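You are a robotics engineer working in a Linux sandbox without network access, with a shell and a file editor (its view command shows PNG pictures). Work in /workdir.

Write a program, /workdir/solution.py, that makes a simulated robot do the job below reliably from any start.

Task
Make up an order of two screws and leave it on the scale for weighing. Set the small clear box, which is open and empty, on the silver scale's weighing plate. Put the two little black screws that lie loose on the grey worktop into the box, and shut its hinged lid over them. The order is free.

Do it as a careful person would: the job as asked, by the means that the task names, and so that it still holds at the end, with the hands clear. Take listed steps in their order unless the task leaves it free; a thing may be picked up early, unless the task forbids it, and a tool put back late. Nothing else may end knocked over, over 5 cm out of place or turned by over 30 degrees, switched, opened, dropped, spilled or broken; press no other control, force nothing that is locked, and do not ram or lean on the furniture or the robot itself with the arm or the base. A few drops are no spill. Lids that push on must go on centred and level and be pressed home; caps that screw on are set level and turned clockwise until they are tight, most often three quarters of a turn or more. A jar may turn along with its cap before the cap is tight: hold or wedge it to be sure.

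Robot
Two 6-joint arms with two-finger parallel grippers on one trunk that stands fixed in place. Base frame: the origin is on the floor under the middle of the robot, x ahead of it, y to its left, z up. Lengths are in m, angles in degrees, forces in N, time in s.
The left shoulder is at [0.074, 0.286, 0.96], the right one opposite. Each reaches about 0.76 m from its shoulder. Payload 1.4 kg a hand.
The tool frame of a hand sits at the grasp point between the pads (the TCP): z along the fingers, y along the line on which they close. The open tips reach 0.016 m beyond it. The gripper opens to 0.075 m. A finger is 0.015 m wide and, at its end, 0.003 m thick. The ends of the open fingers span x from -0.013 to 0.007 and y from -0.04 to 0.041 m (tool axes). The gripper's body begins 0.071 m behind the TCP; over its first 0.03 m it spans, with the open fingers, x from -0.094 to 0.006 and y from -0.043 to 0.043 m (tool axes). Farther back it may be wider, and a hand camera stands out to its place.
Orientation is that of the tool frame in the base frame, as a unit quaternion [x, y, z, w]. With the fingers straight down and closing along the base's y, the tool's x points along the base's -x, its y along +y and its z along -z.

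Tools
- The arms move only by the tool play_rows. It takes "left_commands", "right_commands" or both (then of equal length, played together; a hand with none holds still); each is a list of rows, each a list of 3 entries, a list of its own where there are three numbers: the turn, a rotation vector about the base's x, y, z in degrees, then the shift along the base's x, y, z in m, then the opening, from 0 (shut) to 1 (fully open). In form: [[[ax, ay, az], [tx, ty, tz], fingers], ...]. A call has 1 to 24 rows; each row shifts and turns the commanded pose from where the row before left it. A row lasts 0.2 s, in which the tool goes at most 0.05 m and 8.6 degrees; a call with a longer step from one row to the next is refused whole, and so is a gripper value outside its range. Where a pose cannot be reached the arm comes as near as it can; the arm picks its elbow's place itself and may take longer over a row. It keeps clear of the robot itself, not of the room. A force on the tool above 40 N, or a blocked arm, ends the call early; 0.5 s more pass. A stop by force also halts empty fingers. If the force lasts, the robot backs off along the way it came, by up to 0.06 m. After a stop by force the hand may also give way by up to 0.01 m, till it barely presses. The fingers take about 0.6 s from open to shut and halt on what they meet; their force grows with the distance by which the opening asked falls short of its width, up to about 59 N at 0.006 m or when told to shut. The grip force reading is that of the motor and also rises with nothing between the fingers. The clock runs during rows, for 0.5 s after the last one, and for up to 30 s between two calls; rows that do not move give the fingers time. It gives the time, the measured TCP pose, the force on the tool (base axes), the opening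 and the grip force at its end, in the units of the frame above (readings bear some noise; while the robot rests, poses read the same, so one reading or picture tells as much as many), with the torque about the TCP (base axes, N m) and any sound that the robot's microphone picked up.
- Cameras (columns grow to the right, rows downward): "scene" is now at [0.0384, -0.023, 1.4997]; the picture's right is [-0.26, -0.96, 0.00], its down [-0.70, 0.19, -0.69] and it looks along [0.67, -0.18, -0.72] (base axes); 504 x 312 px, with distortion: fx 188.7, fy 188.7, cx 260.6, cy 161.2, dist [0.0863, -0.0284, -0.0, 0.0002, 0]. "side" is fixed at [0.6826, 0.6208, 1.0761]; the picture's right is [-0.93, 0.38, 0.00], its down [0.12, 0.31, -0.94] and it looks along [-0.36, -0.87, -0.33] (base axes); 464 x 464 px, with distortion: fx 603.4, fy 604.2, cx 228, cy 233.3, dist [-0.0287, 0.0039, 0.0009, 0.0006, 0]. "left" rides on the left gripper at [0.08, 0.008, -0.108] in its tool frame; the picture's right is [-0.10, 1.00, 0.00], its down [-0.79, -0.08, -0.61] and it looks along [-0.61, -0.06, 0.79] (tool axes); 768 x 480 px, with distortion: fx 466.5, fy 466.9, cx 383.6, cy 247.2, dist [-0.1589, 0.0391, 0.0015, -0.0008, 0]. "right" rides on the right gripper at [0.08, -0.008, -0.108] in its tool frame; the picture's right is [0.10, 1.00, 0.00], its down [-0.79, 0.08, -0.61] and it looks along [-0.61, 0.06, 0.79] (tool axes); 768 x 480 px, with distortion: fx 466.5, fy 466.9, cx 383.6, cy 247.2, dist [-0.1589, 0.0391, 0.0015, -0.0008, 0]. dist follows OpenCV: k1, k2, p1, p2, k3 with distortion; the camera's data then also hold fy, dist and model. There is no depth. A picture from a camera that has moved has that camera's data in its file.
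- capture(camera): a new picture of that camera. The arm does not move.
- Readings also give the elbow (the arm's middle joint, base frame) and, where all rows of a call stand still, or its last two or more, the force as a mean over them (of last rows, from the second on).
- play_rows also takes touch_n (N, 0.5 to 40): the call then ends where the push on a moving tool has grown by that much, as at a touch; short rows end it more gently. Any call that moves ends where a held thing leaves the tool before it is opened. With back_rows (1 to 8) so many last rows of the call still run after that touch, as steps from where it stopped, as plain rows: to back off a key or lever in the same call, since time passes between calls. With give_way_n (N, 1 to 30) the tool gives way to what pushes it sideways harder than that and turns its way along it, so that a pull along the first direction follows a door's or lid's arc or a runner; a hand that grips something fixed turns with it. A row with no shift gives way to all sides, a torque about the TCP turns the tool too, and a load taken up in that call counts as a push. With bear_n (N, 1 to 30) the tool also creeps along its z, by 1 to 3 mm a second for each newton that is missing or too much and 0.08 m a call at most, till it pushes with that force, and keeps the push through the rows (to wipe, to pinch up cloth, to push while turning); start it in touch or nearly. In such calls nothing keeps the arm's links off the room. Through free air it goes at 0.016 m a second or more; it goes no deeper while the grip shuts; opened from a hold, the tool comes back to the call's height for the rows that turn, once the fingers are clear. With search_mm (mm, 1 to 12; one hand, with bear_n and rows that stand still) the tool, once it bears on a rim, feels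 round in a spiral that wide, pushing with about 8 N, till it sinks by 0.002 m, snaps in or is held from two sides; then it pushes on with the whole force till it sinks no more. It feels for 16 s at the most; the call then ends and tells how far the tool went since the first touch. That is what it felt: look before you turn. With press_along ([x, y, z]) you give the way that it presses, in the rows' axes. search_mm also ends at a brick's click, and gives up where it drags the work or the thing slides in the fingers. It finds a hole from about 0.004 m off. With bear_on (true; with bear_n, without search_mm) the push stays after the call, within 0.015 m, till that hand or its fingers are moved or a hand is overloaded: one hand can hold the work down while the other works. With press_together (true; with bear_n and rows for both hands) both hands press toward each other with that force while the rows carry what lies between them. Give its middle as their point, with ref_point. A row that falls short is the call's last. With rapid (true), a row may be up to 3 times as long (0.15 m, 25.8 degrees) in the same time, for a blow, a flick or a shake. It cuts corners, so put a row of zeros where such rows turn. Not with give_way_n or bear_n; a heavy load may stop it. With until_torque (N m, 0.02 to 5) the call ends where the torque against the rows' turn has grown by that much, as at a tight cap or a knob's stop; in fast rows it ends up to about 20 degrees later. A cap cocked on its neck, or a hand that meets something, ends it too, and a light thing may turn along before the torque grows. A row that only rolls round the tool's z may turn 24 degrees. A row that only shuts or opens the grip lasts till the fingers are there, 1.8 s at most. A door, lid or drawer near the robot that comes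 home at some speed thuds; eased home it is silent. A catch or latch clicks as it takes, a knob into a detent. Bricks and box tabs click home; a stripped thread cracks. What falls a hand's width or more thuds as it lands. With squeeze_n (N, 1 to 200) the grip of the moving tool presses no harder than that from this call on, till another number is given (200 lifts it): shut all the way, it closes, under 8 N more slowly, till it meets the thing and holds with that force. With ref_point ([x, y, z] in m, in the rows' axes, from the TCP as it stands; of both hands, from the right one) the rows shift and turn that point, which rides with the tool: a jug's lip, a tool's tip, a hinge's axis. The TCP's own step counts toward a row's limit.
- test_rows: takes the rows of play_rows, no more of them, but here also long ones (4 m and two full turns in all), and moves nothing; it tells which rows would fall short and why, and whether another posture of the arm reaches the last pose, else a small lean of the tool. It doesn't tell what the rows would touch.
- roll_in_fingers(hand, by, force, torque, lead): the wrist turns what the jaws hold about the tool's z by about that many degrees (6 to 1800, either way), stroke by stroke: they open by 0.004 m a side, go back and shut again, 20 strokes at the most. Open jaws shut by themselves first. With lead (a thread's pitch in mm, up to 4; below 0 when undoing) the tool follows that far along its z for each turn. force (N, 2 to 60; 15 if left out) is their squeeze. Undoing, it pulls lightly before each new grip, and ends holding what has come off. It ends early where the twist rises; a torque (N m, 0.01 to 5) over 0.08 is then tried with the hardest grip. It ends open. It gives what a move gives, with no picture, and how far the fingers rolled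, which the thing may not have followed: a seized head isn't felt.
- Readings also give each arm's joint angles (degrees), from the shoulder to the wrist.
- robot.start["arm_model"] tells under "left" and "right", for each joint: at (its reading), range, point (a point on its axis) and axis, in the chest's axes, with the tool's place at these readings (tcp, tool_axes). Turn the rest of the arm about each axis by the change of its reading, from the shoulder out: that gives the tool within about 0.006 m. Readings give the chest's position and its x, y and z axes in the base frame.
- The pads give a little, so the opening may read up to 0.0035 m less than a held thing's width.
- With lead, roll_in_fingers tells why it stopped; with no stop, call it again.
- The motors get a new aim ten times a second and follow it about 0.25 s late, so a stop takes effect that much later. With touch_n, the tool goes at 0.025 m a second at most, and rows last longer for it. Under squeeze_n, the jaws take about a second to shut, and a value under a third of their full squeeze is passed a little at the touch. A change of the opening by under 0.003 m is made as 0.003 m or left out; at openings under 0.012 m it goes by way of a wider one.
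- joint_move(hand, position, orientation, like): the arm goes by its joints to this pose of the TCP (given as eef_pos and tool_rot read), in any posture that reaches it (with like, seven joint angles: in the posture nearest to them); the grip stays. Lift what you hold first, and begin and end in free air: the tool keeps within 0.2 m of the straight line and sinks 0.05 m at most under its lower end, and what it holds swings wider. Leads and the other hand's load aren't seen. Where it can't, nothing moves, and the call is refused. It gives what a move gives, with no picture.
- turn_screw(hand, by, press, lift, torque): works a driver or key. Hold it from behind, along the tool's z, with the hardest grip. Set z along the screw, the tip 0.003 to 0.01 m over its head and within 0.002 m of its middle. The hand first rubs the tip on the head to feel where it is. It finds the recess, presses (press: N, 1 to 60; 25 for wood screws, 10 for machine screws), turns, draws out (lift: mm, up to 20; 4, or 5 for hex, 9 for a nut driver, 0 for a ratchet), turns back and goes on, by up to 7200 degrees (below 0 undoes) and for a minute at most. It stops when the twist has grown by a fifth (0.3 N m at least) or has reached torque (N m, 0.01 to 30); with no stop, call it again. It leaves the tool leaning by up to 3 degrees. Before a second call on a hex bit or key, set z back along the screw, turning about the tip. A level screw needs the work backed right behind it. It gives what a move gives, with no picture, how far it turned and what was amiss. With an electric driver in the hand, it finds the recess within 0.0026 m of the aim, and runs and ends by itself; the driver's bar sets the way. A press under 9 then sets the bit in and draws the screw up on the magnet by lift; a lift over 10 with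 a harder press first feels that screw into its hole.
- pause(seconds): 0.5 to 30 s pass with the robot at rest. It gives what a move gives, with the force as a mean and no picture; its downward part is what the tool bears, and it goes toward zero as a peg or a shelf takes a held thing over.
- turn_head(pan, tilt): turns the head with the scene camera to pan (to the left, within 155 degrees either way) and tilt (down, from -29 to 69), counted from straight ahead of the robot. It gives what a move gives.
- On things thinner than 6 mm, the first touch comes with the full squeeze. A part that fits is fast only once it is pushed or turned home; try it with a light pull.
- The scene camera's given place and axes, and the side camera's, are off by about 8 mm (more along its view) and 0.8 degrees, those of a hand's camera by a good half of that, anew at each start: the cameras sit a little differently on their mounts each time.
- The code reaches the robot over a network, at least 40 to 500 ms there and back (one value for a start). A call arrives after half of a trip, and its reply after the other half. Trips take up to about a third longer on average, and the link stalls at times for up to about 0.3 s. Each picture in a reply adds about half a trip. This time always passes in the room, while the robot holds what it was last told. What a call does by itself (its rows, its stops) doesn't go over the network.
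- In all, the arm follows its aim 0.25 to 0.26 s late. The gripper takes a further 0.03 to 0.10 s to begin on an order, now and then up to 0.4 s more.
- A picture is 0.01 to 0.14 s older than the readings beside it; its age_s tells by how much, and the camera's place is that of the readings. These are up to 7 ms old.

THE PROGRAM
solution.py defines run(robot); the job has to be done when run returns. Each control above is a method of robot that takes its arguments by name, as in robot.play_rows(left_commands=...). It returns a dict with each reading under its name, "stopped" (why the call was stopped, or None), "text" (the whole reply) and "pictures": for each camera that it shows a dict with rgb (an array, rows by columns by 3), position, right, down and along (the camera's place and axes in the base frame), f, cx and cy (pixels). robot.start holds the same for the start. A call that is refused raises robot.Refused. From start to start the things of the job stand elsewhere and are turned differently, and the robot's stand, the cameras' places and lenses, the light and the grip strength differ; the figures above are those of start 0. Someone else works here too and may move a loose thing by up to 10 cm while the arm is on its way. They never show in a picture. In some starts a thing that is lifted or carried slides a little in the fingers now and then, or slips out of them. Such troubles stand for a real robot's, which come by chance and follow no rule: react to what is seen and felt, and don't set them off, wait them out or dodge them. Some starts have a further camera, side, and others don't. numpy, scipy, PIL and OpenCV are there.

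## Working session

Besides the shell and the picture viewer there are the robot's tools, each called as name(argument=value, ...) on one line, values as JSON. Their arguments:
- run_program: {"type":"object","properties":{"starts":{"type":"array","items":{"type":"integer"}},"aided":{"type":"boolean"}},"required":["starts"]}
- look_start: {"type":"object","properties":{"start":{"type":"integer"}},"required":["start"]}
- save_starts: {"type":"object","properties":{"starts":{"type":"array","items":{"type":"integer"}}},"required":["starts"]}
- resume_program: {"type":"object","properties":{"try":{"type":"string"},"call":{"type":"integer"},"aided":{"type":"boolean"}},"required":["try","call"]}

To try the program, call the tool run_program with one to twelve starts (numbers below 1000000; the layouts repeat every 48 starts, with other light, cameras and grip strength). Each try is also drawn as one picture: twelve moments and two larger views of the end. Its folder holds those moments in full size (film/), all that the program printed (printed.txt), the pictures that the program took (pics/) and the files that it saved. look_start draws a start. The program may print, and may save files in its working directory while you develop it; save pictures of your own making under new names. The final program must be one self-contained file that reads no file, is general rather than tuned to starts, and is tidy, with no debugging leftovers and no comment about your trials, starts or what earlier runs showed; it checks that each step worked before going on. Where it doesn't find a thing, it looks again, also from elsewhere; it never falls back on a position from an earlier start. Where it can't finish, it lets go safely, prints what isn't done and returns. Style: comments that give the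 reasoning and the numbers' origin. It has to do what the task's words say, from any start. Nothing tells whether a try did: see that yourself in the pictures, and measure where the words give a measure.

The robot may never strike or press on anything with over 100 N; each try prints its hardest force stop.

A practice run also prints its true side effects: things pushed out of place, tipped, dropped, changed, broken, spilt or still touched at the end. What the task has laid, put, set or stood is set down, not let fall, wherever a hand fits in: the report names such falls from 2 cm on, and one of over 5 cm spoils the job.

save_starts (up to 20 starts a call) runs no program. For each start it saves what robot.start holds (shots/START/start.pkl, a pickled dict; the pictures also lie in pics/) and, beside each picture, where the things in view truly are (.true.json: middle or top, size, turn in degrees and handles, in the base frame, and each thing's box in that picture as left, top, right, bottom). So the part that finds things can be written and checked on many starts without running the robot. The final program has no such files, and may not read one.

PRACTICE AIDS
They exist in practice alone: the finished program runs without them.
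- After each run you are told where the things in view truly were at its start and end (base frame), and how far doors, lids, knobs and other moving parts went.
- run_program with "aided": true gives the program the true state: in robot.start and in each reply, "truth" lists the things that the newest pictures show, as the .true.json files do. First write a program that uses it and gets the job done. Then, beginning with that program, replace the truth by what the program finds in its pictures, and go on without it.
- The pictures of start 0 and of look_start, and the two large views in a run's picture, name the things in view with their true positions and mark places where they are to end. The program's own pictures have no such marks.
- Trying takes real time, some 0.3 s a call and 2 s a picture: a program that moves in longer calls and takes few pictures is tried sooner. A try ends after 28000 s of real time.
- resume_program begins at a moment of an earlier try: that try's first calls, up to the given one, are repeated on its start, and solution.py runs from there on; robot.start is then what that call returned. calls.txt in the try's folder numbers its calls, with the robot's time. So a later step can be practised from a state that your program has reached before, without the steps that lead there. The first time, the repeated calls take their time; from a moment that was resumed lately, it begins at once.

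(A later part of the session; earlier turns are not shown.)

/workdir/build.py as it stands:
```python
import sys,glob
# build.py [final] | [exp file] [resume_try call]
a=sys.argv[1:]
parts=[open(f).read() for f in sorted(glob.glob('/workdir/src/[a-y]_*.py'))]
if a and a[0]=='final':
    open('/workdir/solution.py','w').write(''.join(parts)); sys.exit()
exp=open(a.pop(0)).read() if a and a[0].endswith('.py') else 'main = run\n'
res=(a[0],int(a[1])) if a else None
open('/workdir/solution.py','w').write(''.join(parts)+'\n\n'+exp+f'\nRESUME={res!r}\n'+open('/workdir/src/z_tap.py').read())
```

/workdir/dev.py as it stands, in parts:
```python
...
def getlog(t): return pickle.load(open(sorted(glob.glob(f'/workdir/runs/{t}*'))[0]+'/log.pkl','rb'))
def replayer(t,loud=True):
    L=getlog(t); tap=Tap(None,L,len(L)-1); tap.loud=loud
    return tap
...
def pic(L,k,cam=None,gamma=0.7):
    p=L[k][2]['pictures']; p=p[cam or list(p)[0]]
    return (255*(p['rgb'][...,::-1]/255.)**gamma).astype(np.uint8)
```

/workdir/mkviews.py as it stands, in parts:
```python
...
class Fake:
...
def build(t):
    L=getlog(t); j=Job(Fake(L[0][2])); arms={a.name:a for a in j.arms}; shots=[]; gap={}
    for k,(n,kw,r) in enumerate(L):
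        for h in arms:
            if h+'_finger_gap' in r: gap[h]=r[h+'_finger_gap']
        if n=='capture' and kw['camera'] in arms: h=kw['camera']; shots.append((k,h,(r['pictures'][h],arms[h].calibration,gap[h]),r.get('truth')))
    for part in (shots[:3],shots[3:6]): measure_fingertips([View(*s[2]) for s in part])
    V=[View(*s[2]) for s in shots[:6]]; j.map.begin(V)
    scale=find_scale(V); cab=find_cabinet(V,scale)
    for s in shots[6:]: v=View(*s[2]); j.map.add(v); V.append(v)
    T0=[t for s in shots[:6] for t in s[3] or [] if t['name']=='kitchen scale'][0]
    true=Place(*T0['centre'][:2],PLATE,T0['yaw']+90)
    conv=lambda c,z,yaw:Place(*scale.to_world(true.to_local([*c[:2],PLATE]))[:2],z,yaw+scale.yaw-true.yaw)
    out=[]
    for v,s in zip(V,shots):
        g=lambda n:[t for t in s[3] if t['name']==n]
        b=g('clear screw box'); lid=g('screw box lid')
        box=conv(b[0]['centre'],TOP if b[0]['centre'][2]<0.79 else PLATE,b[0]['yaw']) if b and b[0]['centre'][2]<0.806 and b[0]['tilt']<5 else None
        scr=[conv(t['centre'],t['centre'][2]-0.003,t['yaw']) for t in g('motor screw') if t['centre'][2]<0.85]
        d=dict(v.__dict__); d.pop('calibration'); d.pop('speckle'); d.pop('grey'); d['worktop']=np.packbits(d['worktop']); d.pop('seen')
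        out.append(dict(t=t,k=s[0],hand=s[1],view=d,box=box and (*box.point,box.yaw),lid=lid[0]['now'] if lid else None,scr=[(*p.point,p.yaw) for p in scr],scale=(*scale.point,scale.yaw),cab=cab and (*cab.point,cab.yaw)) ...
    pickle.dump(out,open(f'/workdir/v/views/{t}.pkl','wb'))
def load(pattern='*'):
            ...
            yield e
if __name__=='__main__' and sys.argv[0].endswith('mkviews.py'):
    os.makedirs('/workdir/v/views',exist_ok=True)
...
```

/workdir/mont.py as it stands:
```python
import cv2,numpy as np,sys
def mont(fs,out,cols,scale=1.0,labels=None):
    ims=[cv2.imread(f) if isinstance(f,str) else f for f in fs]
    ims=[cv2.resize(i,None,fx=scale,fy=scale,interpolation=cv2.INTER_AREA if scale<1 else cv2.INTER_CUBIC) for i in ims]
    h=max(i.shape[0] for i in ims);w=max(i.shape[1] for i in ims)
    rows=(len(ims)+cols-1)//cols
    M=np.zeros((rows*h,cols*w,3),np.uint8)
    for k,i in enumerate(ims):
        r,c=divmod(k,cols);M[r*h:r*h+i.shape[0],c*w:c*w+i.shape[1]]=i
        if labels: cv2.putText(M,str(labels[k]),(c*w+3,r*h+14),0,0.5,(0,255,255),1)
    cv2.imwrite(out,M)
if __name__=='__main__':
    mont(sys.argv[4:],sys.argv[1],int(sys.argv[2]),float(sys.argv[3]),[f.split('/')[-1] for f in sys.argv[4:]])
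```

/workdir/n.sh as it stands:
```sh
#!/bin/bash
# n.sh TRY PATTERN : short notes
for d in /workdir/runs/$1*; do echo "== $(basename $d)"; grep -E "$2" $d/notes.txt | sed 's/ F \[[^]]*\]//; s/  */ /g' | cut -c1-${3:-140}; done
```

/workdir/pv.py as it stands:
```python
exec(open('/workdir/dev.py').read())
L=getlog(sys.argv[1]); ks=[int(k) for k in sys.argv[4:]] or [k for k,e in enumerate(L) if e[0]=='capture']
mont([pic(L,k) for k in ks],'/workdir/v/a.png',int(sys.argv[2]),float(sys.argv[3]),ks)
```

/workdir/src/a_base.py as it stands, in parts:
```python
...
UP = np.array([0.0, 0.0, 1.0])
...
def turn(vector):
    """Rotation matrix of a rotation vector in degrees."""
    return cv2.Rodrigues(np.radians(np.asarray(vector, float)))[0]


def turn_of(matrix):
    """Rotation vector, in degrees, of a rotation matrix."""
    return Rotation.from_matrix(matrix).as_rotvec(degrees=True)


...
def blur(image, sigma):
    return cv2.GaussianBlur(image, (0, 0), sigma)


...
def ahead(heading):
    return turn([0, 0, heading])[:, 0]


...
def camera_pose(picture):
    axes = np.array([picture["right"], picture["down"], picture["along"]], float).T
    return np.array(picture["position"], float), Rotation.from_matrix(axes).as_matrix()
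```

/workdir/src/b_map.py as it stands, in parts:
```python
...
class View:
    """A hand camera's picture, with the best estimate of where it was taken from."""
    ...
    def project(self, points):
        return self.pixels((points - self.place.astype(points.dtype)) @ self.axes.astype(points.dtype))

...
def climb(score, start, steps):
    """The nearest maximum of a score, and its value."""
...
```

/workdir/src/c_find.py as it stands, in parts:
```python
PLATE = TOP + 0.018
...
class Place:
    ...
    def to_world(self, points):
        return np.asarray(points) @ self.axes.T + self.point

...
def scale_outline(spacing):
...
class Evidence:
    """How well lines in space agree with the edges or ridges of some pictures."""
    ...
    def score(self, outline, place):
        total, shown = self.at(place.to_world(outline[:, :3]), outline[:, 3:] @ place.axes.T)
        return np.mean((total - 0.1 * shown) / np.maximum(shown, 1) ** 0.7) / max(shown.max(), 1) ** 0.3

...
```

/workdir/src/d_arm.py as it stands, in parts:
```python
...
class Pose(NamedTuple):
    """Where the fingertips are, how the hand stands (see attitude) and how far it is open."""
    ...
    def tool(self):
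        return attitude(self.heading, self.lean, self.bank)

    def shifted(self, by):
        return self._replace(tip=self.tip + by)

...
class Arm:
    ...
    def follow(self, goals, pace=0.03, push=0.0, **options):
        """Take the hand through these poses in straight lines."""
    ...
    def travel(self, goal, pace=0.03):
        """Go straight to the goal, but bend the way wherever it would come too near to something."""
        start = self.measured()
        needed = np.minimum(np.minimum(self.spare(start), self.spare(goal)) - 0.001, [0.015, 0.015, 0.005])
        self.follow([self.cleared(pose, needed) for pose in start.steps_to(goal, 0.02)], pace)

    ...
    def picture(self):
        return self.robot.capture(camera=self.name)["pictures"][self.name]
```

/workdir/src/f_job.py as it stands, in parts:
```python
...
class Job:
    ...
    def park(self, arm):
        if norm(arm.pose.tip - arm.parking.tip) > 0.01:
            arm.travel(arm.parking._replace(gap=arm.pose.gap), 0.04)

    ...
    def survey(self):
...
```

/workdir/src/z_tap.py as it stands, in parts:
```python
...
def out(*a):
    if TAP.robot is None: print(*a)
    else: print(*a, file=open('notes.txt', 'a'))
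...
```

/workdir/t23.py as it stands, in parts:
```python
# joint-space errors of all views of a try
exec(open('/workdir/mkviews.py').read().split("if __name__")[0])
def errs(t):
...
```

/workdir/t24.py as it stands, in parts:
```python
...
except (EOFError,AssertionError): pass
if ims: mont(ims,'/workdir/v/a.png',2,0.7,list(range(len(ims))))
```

```bash
cd /workdir && ./n.sh 030 '^(T|POSE|#[0-9]+ (!!|look))' 170
```

```text
== 030_start66
T 0.09 out 18 0 [ 30. 65. 30. 40. 68. -25.] res [ 0. 0. -0. 0. 0. 0.] cam [-0. 0. 0.] [ 0. -0. -0.]
T 0.09 left 21 112 [ 30. 66. 29. 41. 68. -25.] res [-0.22 -0.8 1.71 -0.23 -0.45 -0.29] cam [-2.2 -3.2 -1.5] [-0.1 -0.1 0.2]
T 0.09 right 24 107 [ 30. 66. 29. 41. 69. -25.] res [ 0.3 0.29 -0.14 0.98 0.18 -0.4 ] cam [-2.3 -0.1 -1.9] [-0.7 0.8 0.8]
T 0.09 down 27 0 [ 30. 64. 33. 38. 69. -25.] res [ 0. 0. -0. -0. 0. 0.] cam [0. 0. 0.] [ 0. -0. 0.]
T 0.05 out 30 12 [ 30. 63. 44. 29. 69. -25.] res [-0.08 -0.76 1.29 -1.34 0.02 -0.04] cam [ 0.7 -0. 0.8] [ 0.3 -0.9 -0.2]
T 0.05 left 33 25 [ 31. 64. 41. 30. 69. -25.] res [ 0.05 -0.28 0.61 -0.29 0.04 -0.28] cam [-0.3 -0.3 -0.1] [-0.2 -0.2 0.2]
T 0.05 right 36 71 [ 30. 63. 41. 30. 69. -25.] res [ 0.18 -0.07 0.11 -0.16 -0.03 -0.27] cam [0.1 1.3 0.1] [-0. -0.3 0.4]
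T 0.05 down 39 28 [ 31. 66. 42. 28. 69. -24.] res [ 0.15 -0.12 0.03 0.06 -0.26 -0.42] cam [0.2 1. 0.7] [ 0.1 -0.2 0.6]
T 0.021 out 42 8 [ 30. 65. 46. 24. 69. -25.] res [-0.03 0.14 -0.19 0.26 0.11 0.12] cam [-0.4 -0.5 -0.3] [-0.2 0.2 -0.2]
T 0.021 left 45 0 [ 31. 65. 46. 24. 69. -25.] res [ 0. 0. -0. -0. 0. 0.] cam [-0. -0. 0.] [-0. -0. 0.]
T 0.021 right 48 24 [ 31. 64. 47. 23. 69. -24.] res [ 0.13 -0.39 0.49 -0.31 -0.31 -0.41] cam [0.1 0.9 1.1] [ 0.2 -0.4 0.6]
T 0.021 down 51 0 [ 31. 64. 48. 23. 69. -24.] res [ 0. 0. -0. 0. 0. 0.] cam [0. 0. 0.] [ 0. -0. 0.]
```

```bash
cd /workdir && cat > t25.py <<'EOF'
exec(open('/workdir/mkviews.py').read().split("if __name__")[0])
from scipy.optimize import differential_evolution
L=getlog(sys.argv[1]); tap=replayer(sys.argv[1],False); j=Job(tap); j.survey(); S=j.room.scale; ims=[]
O=scale_outline(0.004); c=j.arms[0].calibration; print(c.errors)
for k in range(16,len(L)):
    if L[k][0]!='capture': continue
    v=View(L[k][2]['pictures']['right'],c,0.02)
    ev=Evidence([v],edge_field,S.point); p0,a0=v.place.copy(),v.axes.copy()
    ev2=Evidence([v],edge_field,S.point); ev2.fields=[blur(f,4) for f in ev2.fields]
    def setp(x): v.place,v.axes=p0+x[:3]*0.003,turn(x[3:])@a0
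    def sc(x,ev=ev2):
        setp(x); return ev.score(O,S)-0.0003*(x@x)
    best=differential_evolution(lambda x:-sc(x),[(-3,3)]*6,seed=0,maxiter=60,tol=1e-3)
    x,s=climb(lambda x:sc(x,ev),best.x,[0.2]*6); setp(x)
    tip=lambda p,a:p+a@c.tip_seen
    print(k,round(s,2),((v.place-p0)*1000).round(1),turn_of(v.axes@a0.T).round(1),'tip',((tip(v.place,v.axes)-tip(p0,a0))*1000).round(1))
    im=v.rgb[...,::-1].copy()
    for p in v.project(S.to_world(O[:,:3])): cv2.circle(im,tuple(p.round().astype(int)),2,(0,255,0),-1)
    v.place,v.axes=p0,a0
    for p in v.project(S.to_world(O[:,:3])): cv2.circle(im,tuple(p.round().astype(int)),2,(0,0,255),-1)
    ims.append(im)
mont(ims[::2],'/workdir/v/a.png',3,0.6,list(range(len(ims))))
EOF
python3 t25.py 030
```

```text
[-0.96 -0.11  0.23  3.16 -0.06  1.11  0.    0.04  0.51  0.07 -0.54  0.06  0.17  0.   -0.    0.  ]
18 0.16 [-1.6 -9.  -7.2] [-2.8  1.8 -2.3] tip [  2.3 -13.4 -15.7]
21 0.41 [-4.2 -4.5 -0.8] [-0.2 -0.5  0.2] tip [-4.4 -4.3 -0.7]
24 0.44 [-6.9 -6.2 -5.8] [-0.1  0.4  0.8] tip [-9.  -5.4 -6.5]
27 0.3 [-1.6 -4.3 16.2] [ 0.9 -2.3 -0.5] tip [ 0.8 -4.3 20.8]
30 0.49 [-3.8 -2.  -0. ] [-0.3 -0.3 -0.7] tip [-2.  -2.9 -0.3]
33 0.46 [-4.9 -2.6 -1.1] [-0.5  0.2 -0.3] tip [-4.4 -3.2 -2.4]
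36 0.39 [-3.2 -0.7 -2. ] [-0.1  0.1  0. ] tip [-3.3 -0.7 -2.3]
39 0.49 [-6.1  0.1 -0.2] [-0.7 -0.4 -0.1] tip [-5.6 -0.5 -1.3]
42 0.56 [-5.8 -0.9 -2.1] [-0.9 -0.  -0.9] tip [-3.7 -2.5 -4.1]
45 0.56 [-5.7 -0.9 -0.5] [-0.8  0.  -0.7] tip [-4.1 -2.1 -2.2]
48 0.47 [-3.6  1.9 -1.6] [-0.3 -0.5 -0.4] tip [-2.4  1.2 -1.6]
51 0.55 [-5.7  1.1  0.2] [-0.7 -0.1 -0.4] tip [-4.7  0.3 -1.2]
```

View /workdir/v/a.png

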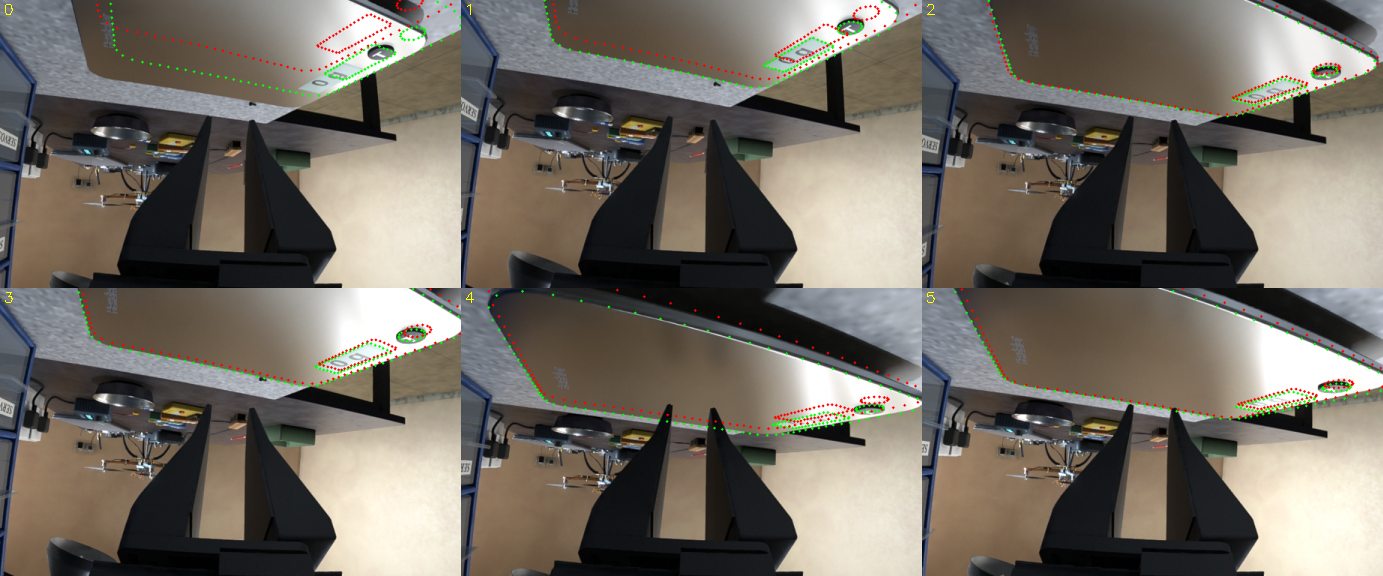

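```bash
cd /workdir && cat > t26.py <<'EOF'
exec(open('/workdir/mkviews.py').read().split("if __name__")[0])
for t in sys.argv[1:]:
  L=getlog(t); j=Job(Fake(L[0][2])); last={}
  for k,(n,kw,r) in enumerate(L):
    if n!='capture': last=r; continue
    h=kw['camera']
    if h=='side': continue
    c=[a for a in j.arms if a.name==h][0].calibration; p=r['pictures'][h]
    place,axes=camera_pose(p); tool=Rotation.from_quat(last[h+'_tool_rot']).as_matrix()
    d=place-(np.array(last[h+'_eef_pos'])+tool@c.given_place)
    if k<100: print(t,k,(d*1000).round(1),turn_of(axes@(tool@c.given_axes).T).round(2),p.get('age_s'),r.get('time_s'),last['time_s'],[x for x in r if x not in('pictures','text','stopped')] if k<4 else '')
EOF
python3 t26.py 030; python3 - <<'EOF'
import pickle
L=pickle.load(open('/workdir/runs/030_start66/log.pkl','rb'))
print(L[17][2]['text'][:900]); print(L[18][2]['text'][:600]); print(L[17][1])
EOF
```

```text
030 3 [-0.7  0.2  0.2] [-0.02 -0.02  0.06] 0.087 None 5.4 ['taken']
030 5 [-0.2  0.3  0.3] [0.01 0.05 0.02] 0.086 None 6.6 
030 7 [-0.2  0.4  0.5] [-0.12  0.07 -0.02] 0.084 None 8.1 
030 10 [ 0.3 -0.2 -0.4] [ 0.01  0.02 -0.02] 0.087 None 12.6 
030 12 [ 0.1 -0.3 -0.2] [-0.05  0.07  0.03] 0.086 None 14.0 
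030 14 [-0.4 -0.4  0.1] [-0.06 -0.03 -0.04] 0.107 None 15.5 
030 18 [ 0.3 -0.2  0.3] [-0.09 -0.05 -0.06] 0.082 None 31.5 
030 21 [-0.  -0.  -1.6] [-0.14  0.15 -0.04] 0.102 None 34.1 
030 24 [ 0.   0.2 -1.4] [-0.14  0.26  0.01] 0.079 None 36.8 
030 27 [1.1 0.7 0.4] [ 0.11 -0.29 -0.05] 0.096 None 39.7 
030 30 [ 0.5  0.3 -0.2] [ 0.06 -0.05 -0.01] 0.104 None 42.2 
030 33 [ 0.   0.3 -0.2] [-0.05 -0.02 -0.01] 0.095 None 44.6 
030 36 [ 0.7 -0.  -0.1] [-0.01 -0.11 -0.03] 0.102 None 47.5 
030 39 [ 0.1  0.8 -0.3] [-0.01 -0.09 -0.01] 0.109 None 50.2 
030 42 [1.5 0.3 1.1] [ 0.14 -0.24 -0.02] 0.1 None 53.0 
030 45 [ 0.7 -0.   0.1] [-0.03 -0.07  0.06] 0.096 None 55.9 
030 48 [ 0.6  0.2 -0.1] [-0.03 -0.03 -0.01] 0.093 None 58.5 
030 51 [ 0.4 -0.   0.1] [ 0.01 -0.15 -0.07] 0.1 None 61.4 
time_s: 31.5
left_eef_pos: [0.2849, 0.2988, 0.9738]
left_tool_rot: [0.002, 1.0, -0.002, -0.004]
left_contact_force: [3.1, -0.6, 1.2]
left_ft_torque: [-0.03, -0.01, 0.0]
left_finger_gap: 0.0103
left_finger_force: 0.1
left_joint angles: [0.2, -0.3, 0.0, 106.4, 74.3, 89.8, 0.0]
left_elbow: [0.0791, 0.2999, 1.2237]
right_eef_pos: [0.597, 0.0653, 0.9155]
right_tool_rot: [-0.483, 0.77, 0.193, 0.37]
right_contact_force: [-11.8, -8.1, -2.3]
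right_ft_torque: [0.09, -0.08, 0.07]
right_finger_gap: 0.02
right_finger_force: 0.1
right_joint angles: [30.3, 64.7, 0.0, 30.8, 39.1, 68.2, -24.7]
right_elbow: [0.2829, -0.17, 1.0732]
right joints allow a turn about the tool's z of: [10.0, -90.0]
chest position: [0.0001, -0.0001, 0.96]
chest axes: [[1.0, 0.0, 0.0], [0.0, 1.0, 0.0], [0.0, 0.0, 1.0]]
head pan, tilt: [-5.4, 47.9]
taken
{'right_commands': [[[-0.025035569468295892, 0.32339773374979863, -0.45853126393238497], [0.009386568152022656, 0.008950429873044063, -0.0015526696300158793], 0.26666666666666666], [[0.032070788198865385, -0.07003240055024046, 0.185351576894649], [0.00902897481714493, 0.009576659342474758, 0.0006293265834043105], 0.26666666666666666], [[0.027078530122314478, -0.06339657051379662, 0.18540342087720485], [0.008850409109312452, 0.009460362312091353, 0.0005052415529501753], 0.26666666666666666]]}
```

```bash
cd /workdir && cat > exp/c2.py <<'EOF'
def main(robot):
    j = Job(robot); j.survey(); room = j.room; arm = j.arms[0]
    base = Pose(np.array([0.590, 0.055, PLATE + 0.06]), 61, 45, gap=0.02)
    for h, d in ((0.09, -ahead(40)), (0.09, UP), (0.021, -ahead(40)), (0.021, ahead(40) * 0.5)):
        p = base._replace(tip=np.r_[base.tip[:2], PLATE + h])
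        arm.travel(p.shifted(0.04 * d)); arm.travel(p, 0.025)
        for k in range(3): arm.picture()
        robot.pause(seconds=1); arm.picture()
EOF
python3 build.py exp/c2.py
```

```text
(no output)
```

run_program(starts=[66])

```text
start 66: the program ran to its end; ended at 45 s after 43 calls; force stops 0; side effects: none; picture: runs/031_start66/film.png
truly, at the start (base frame, m): clear screw box middle [0.536, -0.184, 0.785], turned 41.0 degrees; kitchen scale pan top [0.617, 0.082, 0.798], turned -135.0 degrees; motor screw middle [0.451, 0.088, 0.783], turned 51.0 degrees; screw box top [0.536, -0.184, 0.784], turned 41.0 degrees; motor screw middle [0.644, 0.242, 0.783], turned 110.0 degrees; screw box lid middle [0.515, -0.159, 0.8], turned to 150.0 degrees (shut 0.0, open 150.0); kitchen scale tare button middle [0.504, 0.117, 0.799], slid to -0.0 (shut 0.0, open 0.002); kitchen scale middle [0.604, 0.095, 0.789], turned -135.0 degrees
truly, at the end (base frame, m): clear screw box middle [0.536, -0.184, 0.785], turned 41.0 degrees; kitchen scale pan top [0.617, 0.082, 0.798], turned -135.0 degrees; motor screw middle [0.451, 0.088, 0.783], turned 51.0 degrees; screw box top [0.536, -0.184, 0.784], turned 41.0 degrees; motor screw middle [0.644, 0.242, 0.783], turned 110.0 degrees; screw box lid middle [0.515, -0.159, 0.8], turned to 150.0 degrees (shut 0.0, open 150.0); kitchen scale middle [0.604, 0.095, 0.789], turned -135.0 degrees; kitchen scale tare button middle [0.504, 0.117, 0.799], slid to -0.0 (shut 0.0, open 0.002); top drawer middle [0.616, 0.035, 0.668], slid to 0.0 (shut 0.0, open 0.365); bottom third parts cabinet drawer middle [0.726, -0.144, 0.82], slid to 0.0 (shut 0.0, open 0.125); bottom second parts cabinet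 drawer middle [0.795, -0.075, 0.82], slid to 0.0 (shut 0.0, open 0.125); motor screw middle [0.638, -0.194, 0.795], turned -115.0 degrees; middle third parts cabinet drawer middle [0.726, -0.144, 0.917], slid to 0.0 (shut 0.0, open 0.125); middle second parts cabinet drawer middle [0.795, -0.075, 0.917], slid to 0.0 (shut 0.0, open 0.125); second drawer middle [0.616, 0.035, 0.55], slid to 0.0 (shut 0.0, open 0.365); bottom right parts cabinet drawer middle [0.657, -0.213, 0.82], slid to 0.0 (shut 0.0, open 0.125)
truly, parts that move: screw box lid turns from 0 (shut) to 150 (open) degrees: 150 at the start, 150 to 150 on the way, 150 at the end; kitchen scale tare button slides from 0 (shut) to 2 (open) mm: -0 at the start, -0 to -0 on the way, -0 at the end; top right parts cabinet drawer slides from 0 (shut) to 125 (open) mm: 0 at the start, 0 to 0 on the way, 0 at the end; middle right parts cabinet drawer slides from 0 (shut) to 125 (open) mm: 0 at the start, 0 to 0 on the way, 0 at the end; bottom right parts cabinet drawer slides from 0 (shut) to 125 (open) mm: 0 at the start, 0 to 0 on the way, 0 at the end; top third parts cabinet drawer slides from 0 (shut) to 125 (open) mm: 0 at the start, 0 to 0 on the way, 0 at the end; middle third parts cabinet drawer slides from 0 (shut) to 125 (open) mm: 0 at the start, 0 to 0 on the way, 0 at the end; bottom third parts cabinet drawer slides from 0 (shut) to 125 (open) mm: 0 at the start, 0 to 0 on the way, 0 at the end
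```

```bash
cd /workdir && cat > t27.py <<'EOF'
exec(open('/workdir/dev.py').read())
L=getlog(sys.argv[1]); grp=[]
def flow(a,b):
    g=lambda p:cv2.cvtColor(p['rgb'],cv2.COLOR_RGB2GRAY)
    pts=cv2.goodFeaturesToTrack(g(a)[:170],60,0.02,10); q,st,_=cv2.calcOpticalFlowPyrLK(g(a),g(b),pts,None,winSize=(31,31),maxLevel=4)
    return np.median((q-pts)[st>0],0).round(1)
for k in range(16,len(L)+1):
    if k==len(L) or L[k][0]=='play_rows':
        if grp:
            print([(n,flow(p,grp[-1][1]).tolist(),((np.array(grp[-1][1]['position'])-p['position'])*1000).round(1).tolist(),p['age_s']) for n,p in grp[:-1]])
        grp=[]
    elif L[k][0]=='capture': grp.append((k,L[k][2]['pictures'][L[k][1]['camera']]))
EOF
python3 t27.py 031; sed -n 16,26p runs/031_start66/calls.txt
```

```text
[(18, [13.800000190734863, -50.0], [-0.8, -0.4, 1.5], 0.101), (19, [25.600000381469727, -52.099998474121094], [-0.3, -0.3, -1.0], 0.1), (20, [31.299999237060547, -57.29999923706055], [-1.0, -0.7, -3.4], 0.09)]
[(25, [-8.600000381469727, 30.600000381469727], [-0.9, -0.7, -2.1], 0.093), (26, [-8.300000190734863, 26.600000381469727], [-1.0, -0.8, -2.3], 0.106), (27, [-5.900000095367432, 20.5], [-0.9, -0.8, -2.2], 0.105)]
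[(32, [0.4000000059604645, -5.300000190734863], [0.1, 0.1, 0.2], 0.08), (33, [0.4000000059604645, -0.20000000298023224], [0.1, 0.1, 0.1], 0.103), (34, [0.699999988079071, -0.0], [0.1, 0.1, 0.1], 0.103)]
[(39, [0.30000001192092896, 7.099999904632568], [0.1, 0.2, -4.4], 0.08), (40, [-3.0999999046325684, 17.200000762939453], [0.0, 0.1, -1.8], 0.08), (41, [-6.800000190734863, 20.399999618530273], [1.3, 0.8, 1.2], 0.103)]
16 29.7 s play_rows
17 30.8 s play_rows
18 30.9 s capture
19 31.0 s capture
20 31.1 s capture
21 32.7 s pause
22 32.8 s capture
23 33.8 s play_rows
24 35.0 s play_rows
25 35.0 s capture
26 35.1 s capture
```

```bash
cd /workdir && cat > exp/c2.py <<'EOF'
def main(robot):
    j = Job(robot); j.survey(); room = j.room; arm = j.arms[0]
    base = Pose(np.array([0.590, 0.055, PLATE + 0.06]), 61, 45, gap=0.02)
    for h, d in ((0.09, -ahead(40)), (0.021, ahead(40) * 0.5)):
        p = base._replace(tip=np.r_[base.tip[:2], PLATE + h])
        arm.travel(p.shifted(0.04 * d)); arm.travel(p, 0.025)
        for k in range(14): arm.picture()
        for k in range(4):
            r = robot.pause(seconds=0.5); arm.picture(); out('T', r['time_s'], r['right_joint angles'], r['right_eef_pos'], r['right_contact_force'])
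        robot.pause(seconds=5); arm.picture(); arm.picture()
EOF
python3 build.py exp/c2.py
```

```text
(no output)
```

run_program(starts=[66])

```text
start 66: the program ran to its end; ended at 58 s after 69 calls; force stops 0; side effects: none; picture: runs/032_start66/film.png
truly, at the start (base frame, m): clear screw box middle [0.536, -0.184, 0.785], turned 41.0 degrees; kitchen scale pan top [0.617, 0.082, 0.798], turned -135.0 degrees; motor screw middle [0.451, 0.088, 0.783], turned 51.0 degrees; screw box top [0.536, -0.184, 0.784], turned 41.0 degrees; motor screw middle [0.644, 0.242, 0.783], turned 110.0 degrees; screw box lid middle [0.515, -0.159, 0.8], turned to 150.0 degrees (shut 0.0, open 150.0); kitchen scale tare button middle [0.504, 0.117, 0.799], slid to -0.0 (shut 0.0, open 0.002); kitchen scale middle [0.604, 0.095, 0.789], turned -135.0 degrees
truly, at the end (base frame, m): clear screw box middle [0.536, -0.184, 0.785], turned 41.0 degrees; kitchen scale pan top [0.617, 0.082, 0.798], turned -135.0 degrees; motor screw middle [0.451, 0.088, 0.783], turned 51.0 degrees; screw box top [0.536, -0.184, 0.784], turned 41.0 degrees; motor screw middle [0.644, 0.242, 0.783], turned 110.0 degrees; screw box lid middle [0.515, -0.159, 0.8], turned to 150.0 degrees (shut 0.0, open 150.0); kitchen scale middle [0.604, 0.095, 0.789], turned -135.0 degrees; kitchen scale tare button middle [0.504, 0.117, 0.799], slid to -0.0 (shut 0.0, open 0.002); top drawer middle [0.616, 0.035, 0.668], slid to 0.0 (shut 0.0, open 0.365); bottom third parts cabinet drawer middle [0.726, -0.144, 0.82], slid to 0.0 (shut 0.0, open 0.125); bottom second parts cabinet drawer middle [0.795, -0.075, 0.82], slid to 0.0 (shut 0.0, open 0.125); motor screw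 middle [0.638, -0.194, 0.795], turned -115.0 degrees; middle third parts cabinet drawer middle [0.726, -0.144, 0.917], slid to 0.0 (shut 0.0, open 0.125); middle second parts cabinet drawer middle [0.795, -0.075, 0.917], slid to 0.0 (shut 0.0, open 0.125); bottom right parts cabinet drawer middle [0.657, -0.213, 0.82], slid to 0.0 (shut 0.0, open 0.125); bottom left parts cabinet drawer middle [0.863, -0.007, 0.82], slid to 0.0 (shut 0.0, open 0.125)
truly, parts that move: screw box lid turns from 0 (shut) to 150 (open) degrees: 150 at the start, 150 to 150 on the way, 150 at the end; kitchen scale tare button slides from 0 (shut) to 2 (open) mm: -0 at the start, -0 to -0 on the way, -0 at the end; top right parts cabinet drawer slides from 0 (shut) to 125 (open) mm: 0 at the start, 0 to 0 on the way, 0 at the end; middle right parts cabinet drawer slides from 0 (shut) to 125 (open) mm: 0 at the start, 0 to 0 on the way, 0 at the end; bottom right parts cabinet drawer slides from 0 (shut) to 125 (open) mm: 0 at the start, 0 to 0 on the way, 0 at the end; top third parts cabinet drawer slides from 0 (shut) to 125 (open) mm: 0 at the start, 0 to 0 on the way, 0 at the end; middle third parts cabinet drawer slides from 0 (shut) to 125 (open) mm: 0 at the start, 0 to 0 on the way, 0 at the end; bottom third parts cabinet drawer slides from 0 (shut) to 125 (open) mm: 0 at the start, 0 to 0 on the way, 0 at the end
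```

```bash
cd /workdir && sed -i 's/print(\[(n,flow.*/print(" ".join(f"{n}:{flow(p,grp[-1][1]).round().astype(int).tolist()}z{(grp[-1][1]["position"][2]-p["position"][2])*1000:.1f}" for n,p in grp[:-1]))/' t27.py && python3 t27.py 032; grep '^T' runs/032*/notes.txt
```

```text
18:[10, -48]z0.8 19:[13, -53]z-1.9 20:[14, -51]z-4.6 21:[29, -40]z-4.1 22:[31, -50]z0.3 23:[17, -48]z3.2 24:[12, -51]z2.1 25:[9, -42]z2.4 26:[8, -32]z2.4 27:[6, -27]z2.3 28:[3, -17]z2.4 29:[1, -8]z0.7 30:[0, -2]z0.0 31:[-1, -1]z0.0 33:[-1, -1]z0.0 35:[-1, -1]z0.0 37:[0, 0]z0.0 39:[0, 0]z0.0 41:[0, 0]z0.0
45:[-19, 59]z5.2 46:[-19, 60]z4.9 47:[-14, 64]z1.9 48:[-14, 32]z0.9 49:[-15, 54]z1.0 50:[-13, 67]z-0.3 51:[-18, 58]z-1.5 52:[-16, 61]z-2.2 53:[-22, 59]z-2.0 54:[-20, 60]z-1.8 55:[-14, 49]z-1.8 56:[-12, 42]z-1.9 57:[-8, 32]z-1.8 58:[-1, 28]z-1.3 60:[0, -1]z0.3 62:[3, 1]z0.2 64:[2, 0]z0.2 66:[14, 5]z0.2 68:[5, 2]z0.0
T 34.5 [30.0, 65.0, 0.0, 29.9, 40.0, 68.2, -24.9] [0.5976, 0.0625, 0.916] [-11.6, -7.0, -2.3]
T 35.7 [30.0, 65.0, 0.0, 29.9, 40.0, 68.2, -24.9] [0.5976, 0.0625, 0.916] [-11.6, -6.6, -2.8]
T 36.9 [30.0, 65.0, 0.0, 29.9, 40.0, 68.2, -24.9] [0.5976, 0.0626, 0.916] [-9.9, -7.3, -1.2]
T 38.0 [30.1, 65.0, 0.0, 29.8, 40.0, 68.2, -24.9] [0.5976, 0.0627, 0.9161] [-11.1, -6.4, -2.1]
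T 48.8 [30.0, 65.1, 0.0, 46.6, 24.1, 68.0, -24.9] [0.5956, 0.0613, 0.8398] [10.9, 6.2, 0.3]
T 50.0 [30.0, 65.1, 0.0, 46.6, 24.1, 68.0, -24.9] [0.5956, 0.0612, 0.8398] [11.3, 6.0, -0.3]
T 51.1 [30.0, 65.1, 0.0, 46.6, 24.1, 68.0, -24.9] [0.5956, 0.0612, 0.8399] [10.7, 5.4, -0.1]
T 52.3 [30.0, 65.1, 0.0, 46.7, 24.1, 68.0, -24.9] [0.5956, 0.0611, 0.8399] [11.6, 6.7, -1.4]
```

```bash
cd /workdir && python3 pv.py 032 3 0.55 18 21 24 26 28 30 45 52 60; python3 - <<'EOF'
import pickle,numpy as np
L=pickle.load(open('/workdir/runs/032_start66/log.pkl','rb'))
for k in list(range(16,34)):
    n,kw,r=L[k]
    if n=='capture': p=r['pictures']['right']; print(k,p['position'],p['along'],p['age_s'])
    else: print(k,n,r['time_s'],r['right_eef_pos'],r['right_joint angles'],len(kw.get('right_commands',[])))
EOF
sed -n 14,34p runs/032_start66/calls.txt | tr '\n' ';'
```

```text
16 play_rows 30.7 [0.5694, 0.0328, 0.9113] [28.9, 49.3, 0.0, 60.2, 26.2, 67.7, -25.3] 23
17 play_rows 31.9 [0.599, 0.063, 0.9156] [30.0, 65.1, 0.0, 30.0, 39.5, 68.2, -24.9] 3
18 [ 0.5432 -0.0582  0.926 ] [ 0.4104  0.91   -0.0585] 0.094
19 [ 0.5431 -0.0582  0.9287] [ 0.4106  0.9102 -0.0545] 0.093
20 [ 0.544  -0.0576  0.9314] [ 0.4108  0.9105 -0.0473] 0.103
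21 [ 0.5444 -0.0574  0.9309] [ 0.4108  0.9106 -0.0463] 0.093
22 [ 0.5427 -0.0583  0.9265] [ 0.4101  0.9102 -0.0589] 0.082
23 [ 0.5412 -0.0593  0.9236] [ 0.4091  0.9098 -0.0695] 0.092
24 [ 0.5413 -0.0591  0.9247] [ 0.4094  0.9098 -0.0688] 0.087
25 [ 0.5412 -0.0592  0.9244] [ 0.4094  0.9098 -0.0694] 0.087
26 [ 0.5412 -0.0592  0.9244] [ 0.4094  0.9098 -0.0695] 0.087
27 [ 0.5412 -0.0592  0.9245] [ 0.4094  0.9098 -0.0692] 0.11
28 [ 0.5412 -0.0592  0.9244] [ 0.4094  0.9098 -0.0693] 0.086
29 [ 0.5421 -0.0588  0.9261] [ 0.4099  0.9099 -0.0643] 0.086
30 [ 0.5422 -0.0586  0.9268] [ 0.41    0.9099 -0.063 ] 0.085
31 [ 0.5422 -0.0586  0.9268] [ 0.41    0.9099 -0.063 ] 0.108
32 pause 34.5 [0.5976, 0.0625, 0.916] [30.0, 65.0, 0.0, 29.9, 40.0, 68.2, -24.9] 0
33 [ 0.5422 -0.0585  0.9268] [ 0.4099  0.91   -0.0629] 0.108
14 15.1 s capture;15 18.4 s play_rows;16 30.7 s play_rows;17 31.9 s play_rows;18 31.9 s capture;19 32.0 s capture;20 32.1 s capture;21 32.2 s capture;22 32.3 s capture;23 32.4 s capture;24 32.8 s capture;25 32.9 s capture;26 33.0 s capture;27 33.0 s capture;28 33.1 s capture;29 33.2 s capture;30 33.4 s capture;31 33.4 s capture;32 34.5 s pause;33 34.6 s capture;34 35.7 s pause;
```

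View /workdir/v/a.png

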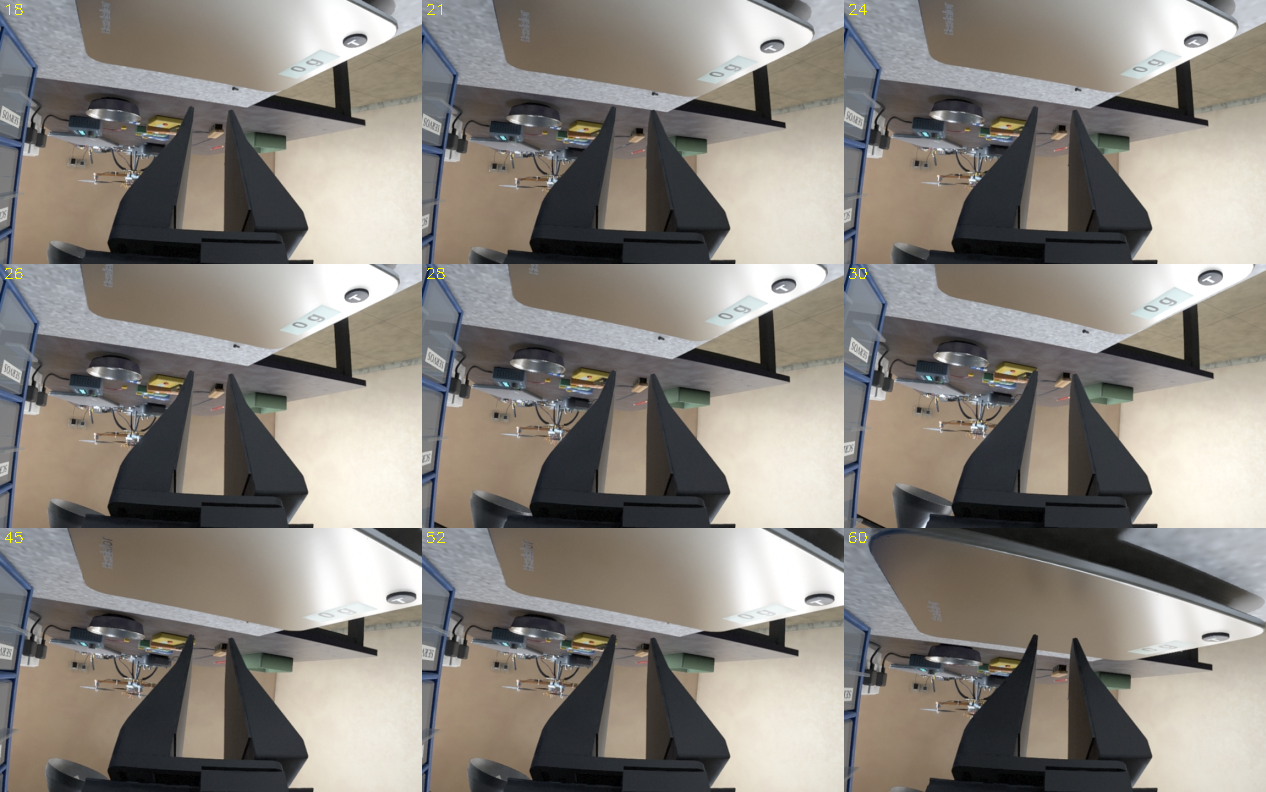

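```bash
cd /workdir && cat lagv.py | head -20; cat > exp/c3.py <<'EOF'
def main(robot):
    j = Job(robot); room = j.room; arm = j.arms[0]
    j.park(j.arms[1])
    for base in (Pose(np.array([0.45, -0.15, PLATE + 0.09]), 10, 20, gap=0.02), Pose(np.array([0.590, 0.055, PLATE + 0.09]), 61, 45, gap=0.02)):
        arm.follow([base.shifted(-0.04 * ahead(40))]); arm.follow([base], 0.015)
        for k in range(9): arm.picture(); robot.capture(camera='scene')
        robot.pause(seconds=2); arm.picture(); robot.capture(camera='scene')
EOF
python3 build.py exp/c3.py
```

```text
exec(open('/workdir/dev.py').read())
L=getlog(sys.argv[1]); s=L[0][2]; h=sys.argv[2]
K=Kinematics(s['arm_model'][h],np.array(s['chest position']))
rd=lambda r:(np.array(r[h+'_eef_pos']),Rotation.from_quat(r[h+'_tool_rot']).as_matrix())
t,R=rd(s); q0=K.inverse(t,R)
for k,(n,kw,r) in enumerate(L):
    if n=='play_rows' and h+'_commands' in kw:
        for a,d,g in kw[h+'_commands']: t=t+d; R=turn(a)@R
        tc,Rm=rd(r); q=K.inverse(tc,Rm); lag=K.inverse(t,R)-q
        if r['stopped']: t,R=tc,Rm
        if int(sys.argv[3])<=k<=int(sys.argv[4]): print(k,len(kw[h+'_commands']),'dq',(q-q0)[:4],'lag',lag[:5],'aim-pos',((t-tc)*1000).round(1),r[h+'_contact_force'], K.weight_moments(q)[1:4].round(1))
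        q0=q
```

run_program(starts=[66])

```text
start 66: the program ran to its end; ended at 20 s after 47 calls; force stops 0; side effects: none; picture: runs/033_start66/film.png
truly, at the start (base frame, m): clear screw box middle [0.536, -0.184, 0.785], turned 41.0 degrees; kitchen scale pan top [0.617, 0.082, 0.798], turned -135.0 degrees; motor screw middle [0.451, 0.088, 0.783], turned 51.0 degrees; screw box top [0.536, -0.184, 0.784], turned 41.0 degrees; motor screw middle [0.644, 0.242, 0.783], turned 110.0 degrees; screw box lid middle [0.515, -0.159, 0.8], turned to 150.0 degrees (shut 0.0, open 150.0); kitchen scale tare button middle [0.504, 0.117, 0.799], slid to -0.0 (shut 0.0, open 0.002); kitchen scale middle [0.604, 0.095, 0.789], turned -135.0 degrees
truly, at the end (base frame, m): clear screw box middle [0.536, -0.184, 0.785], turned 41.0 degrees; kitchen scale pan top [0.617, 0.082, 0.798], turned -135.0 degrees; motor screw middle [0.451, 0.088, 0.783], turned 51.0 degrees; screw box top [0.536, -0.184, 0.784], turned 41.0 degrees; motor screw middle [0.644, 0.242, 0.783], turned 110.0 degrees; screw box lid middle [0.515, -0.159, 0.8], turned to 150.0 degrees (shut 0.0, open 150.0); kitchen scale middle [0.604, 0.095, 0.789], turned -135.0 degrees; kitchen scale tare button middle [0.504, 0.117, 0.799], slid to -0.0 (shut 0.0, open 0.002); top drawer middle [0.616, 0.035, 0.668], slid to 0.0 (shut 0.0, open 0.365); small servo middle [0.712, -0.132, 0.806], turned -125.0 degrees; middle third parts cabinet drawer middle [0.726, -0.144, 0.917], slid to 0.0 (shut 0.0, open 0.125); small servo middle [0.78, -0.064, 0.806], turned -125.0 degrees; middle second parts cabinet drawer middle [0.795, -0.075, 0.917], slid to 0.0 (shut 0.0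, open 0.125); bottom third parts cabinet drawer middle [0.726, -0.144, 0.82], slid to 0.0 (shut 0.0, open 0.125); bottom second parts cabinet drawer middle [0.795, -0.075, 0.82], slid to 0.0 (shut 0.0, open 0.125); top third parts cabinet drawer middle [0.726, -0.144, 1.015], slid to 0.0 (shut 0.0, open 0.125)
truly, parts that move: screw box lid turns from 0 (shut) to 150 (open) degrees: 150 at the start, 150 to 150 on the way, 150 at the end; kitchen scale tare button slides from 0 (shut) to 2 (open) mm: -0 at the start, -0 to -0 on the way, -0 at the end; middle right parts cabinet drawer slides from 0 (shut) to 125 (open) mm: 0 at the start, 0 to 0 on the way, 0 at the end; bottom right parts cabinet drawer slides from 0 (shut) to 125 (open) mm: 0 at the start, 0 to 0 on the way, 0 at the end; top right parts cabinet drawer slides from 0 (shut) to 125 (open) mm: 0 at the start, 0 to 0 on the way, 0 at the end; middle third parts cabinet drawer slides from 0 (shut) to 125 (open) mm: 0 at the start, 0 to 0 on the way, 0 at the end; bottom third parts cabinet drawer slides from 0 (shut) to 125 (open) mm: 0 at the start, 0 to 0 on the way, 0 at the end; top third parts cabinet drawer slides from 0 (shut) to 125 (open) mm: 0 at the start, 0 to 0 on the way, 0 at the end
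```

```bash
cd /workdir && cat > t27.py <<'EOF'
exec(open('/workdir/dev.py').read())
L=getlog(sys.argv[1]); grp=[]
g=lambda p:cv2.cvtColor(p['rgb'],cv2.COLOR_RGB2GRAY)
def flow(a,b):
    pts=cv2.goodFeaturesToTrack(g(a)[:170],60,0.02,10); q,st,_=cv2.calcOpticalFlowPyrLK(g(a),g(b),pts,None,winSize=(31,31),maxLevel=4)
    return np.median((q-pts)[st>0],0).round().astype(int).tolist()
for k in range(1,len(L)+1):
    if k==len(L) or L[k][0]=='play_rows':
        for cam in ('right','scene'):
            G=[(n,p) for n,c,p in grp if c==cam]
            if G and cam=='right': print(" ".join(f"{n}:{flow(p,G[-1][1])}z{(G[-1][1]['position'][2]-p['position'][2])*1000:.1f}" for n,p in G[:-1]))
            elif G: print(" ".join(f"{n}:{(np.abs(blur(g(p).astype(np.float32),1)-blur(g(G[-1][1]).astype(np.float32),1))>20).sum()}" for n,p in G[:-1]))
        grp=[]
    elif L[k][0]=='capture': c=L[k][1]['camera']; grp.append((k,c,L[k][2]['pictures'][c]))
EOF
python3 t27.py 033; cat runs/033_start66/calls.txt | grep -v capture| tr '\n' ';'
```

```text
4:[17, 4]z0.1 6:[0, 0]z0.1 8:[0, 0]z0.1 10:[-1, 0]z0.1 12:[-2, 0]z0.1 14:[0, 0]z0.1 16:[0, 0]z0.1 18:[0, 0]z0.1 20:[-1, 0]z0.1
5:0 7:0 9:0 11:0 13:0 15:0 17:0 19:0 21:0
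27:[10, -39]z-3.2 29:[16, -39]z-3.8 31:[14, -49]z4.0 33:[12, -24]z4.7 35:[9, -42]z4.3 37:[6, -22]z4.5 39:[1, -9]z2.2 41:[0, -5]z1.8 43:[0, -1]z0.1
28:1608 30:1535 32:1911 34:1629 36:994 38:361 40:36 42:6 44:0
1 3.2 s play_rows;2 6.4 s play_rows;3 7.5 s play_rows;22 11.8 s pause;25 14.4 s play_rows;26 15.5 s play_rows;45 19.8 s pause;
```

```bash
cd /workdir && python3 - <<'EOF'
exec(open('/workdir/dev.py').read())
L=getlog('033')
a,b=pic(L,28),pic(L,47)
d=np.dstack([a[...,1],b[...,1],b[...,1]])
mont([a,b,d,np.dstack([pic(L,32)[...,1],b[...,1],b[...,1]])],'v/a.png',2,1.4,[28,47,'28 vs 47','32 vs 47'])
for k in (25,26,45): print({x:L[k][2][x] for x in ('right_eef_pos','right_joint angles','right_elbow','right_contact_force')})
EOF
```

```text
{'right_eef_pos': [0.5564, 0.0228, 0.9036], 'right_joint angles': [28.6, 48.8, 0.0, 60.6, 30.4, 67.8, -23.8], 'right_elbow': [0.2519, -0.1949, 1.1339], 'right_contact_force': [-10.2, -6.2, -1.6]}
{'right_eef_pos': [0.5876, 0.0496, 0.907], 'right_joint angles': [29.4, 63.9, 0.0, 32.2, 42.8, 68.3, -23.3], 'right_elbow': [0.2842, -0.174, 1.0759], 'right_contact_force': [-14.2, -7.9, -2.1]}
{'right_eef_pos': [0.5865, 0.0495, 0.9034], 'right_joint angles': [29.4, 64.6, 0.0, 31.1, 43.8, 68.3, -23.3], 'right_elbow': [0.2851, -0.173, 1.0729], 'right_contact_force': [-7.5, -4.6, -0.7]}
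```

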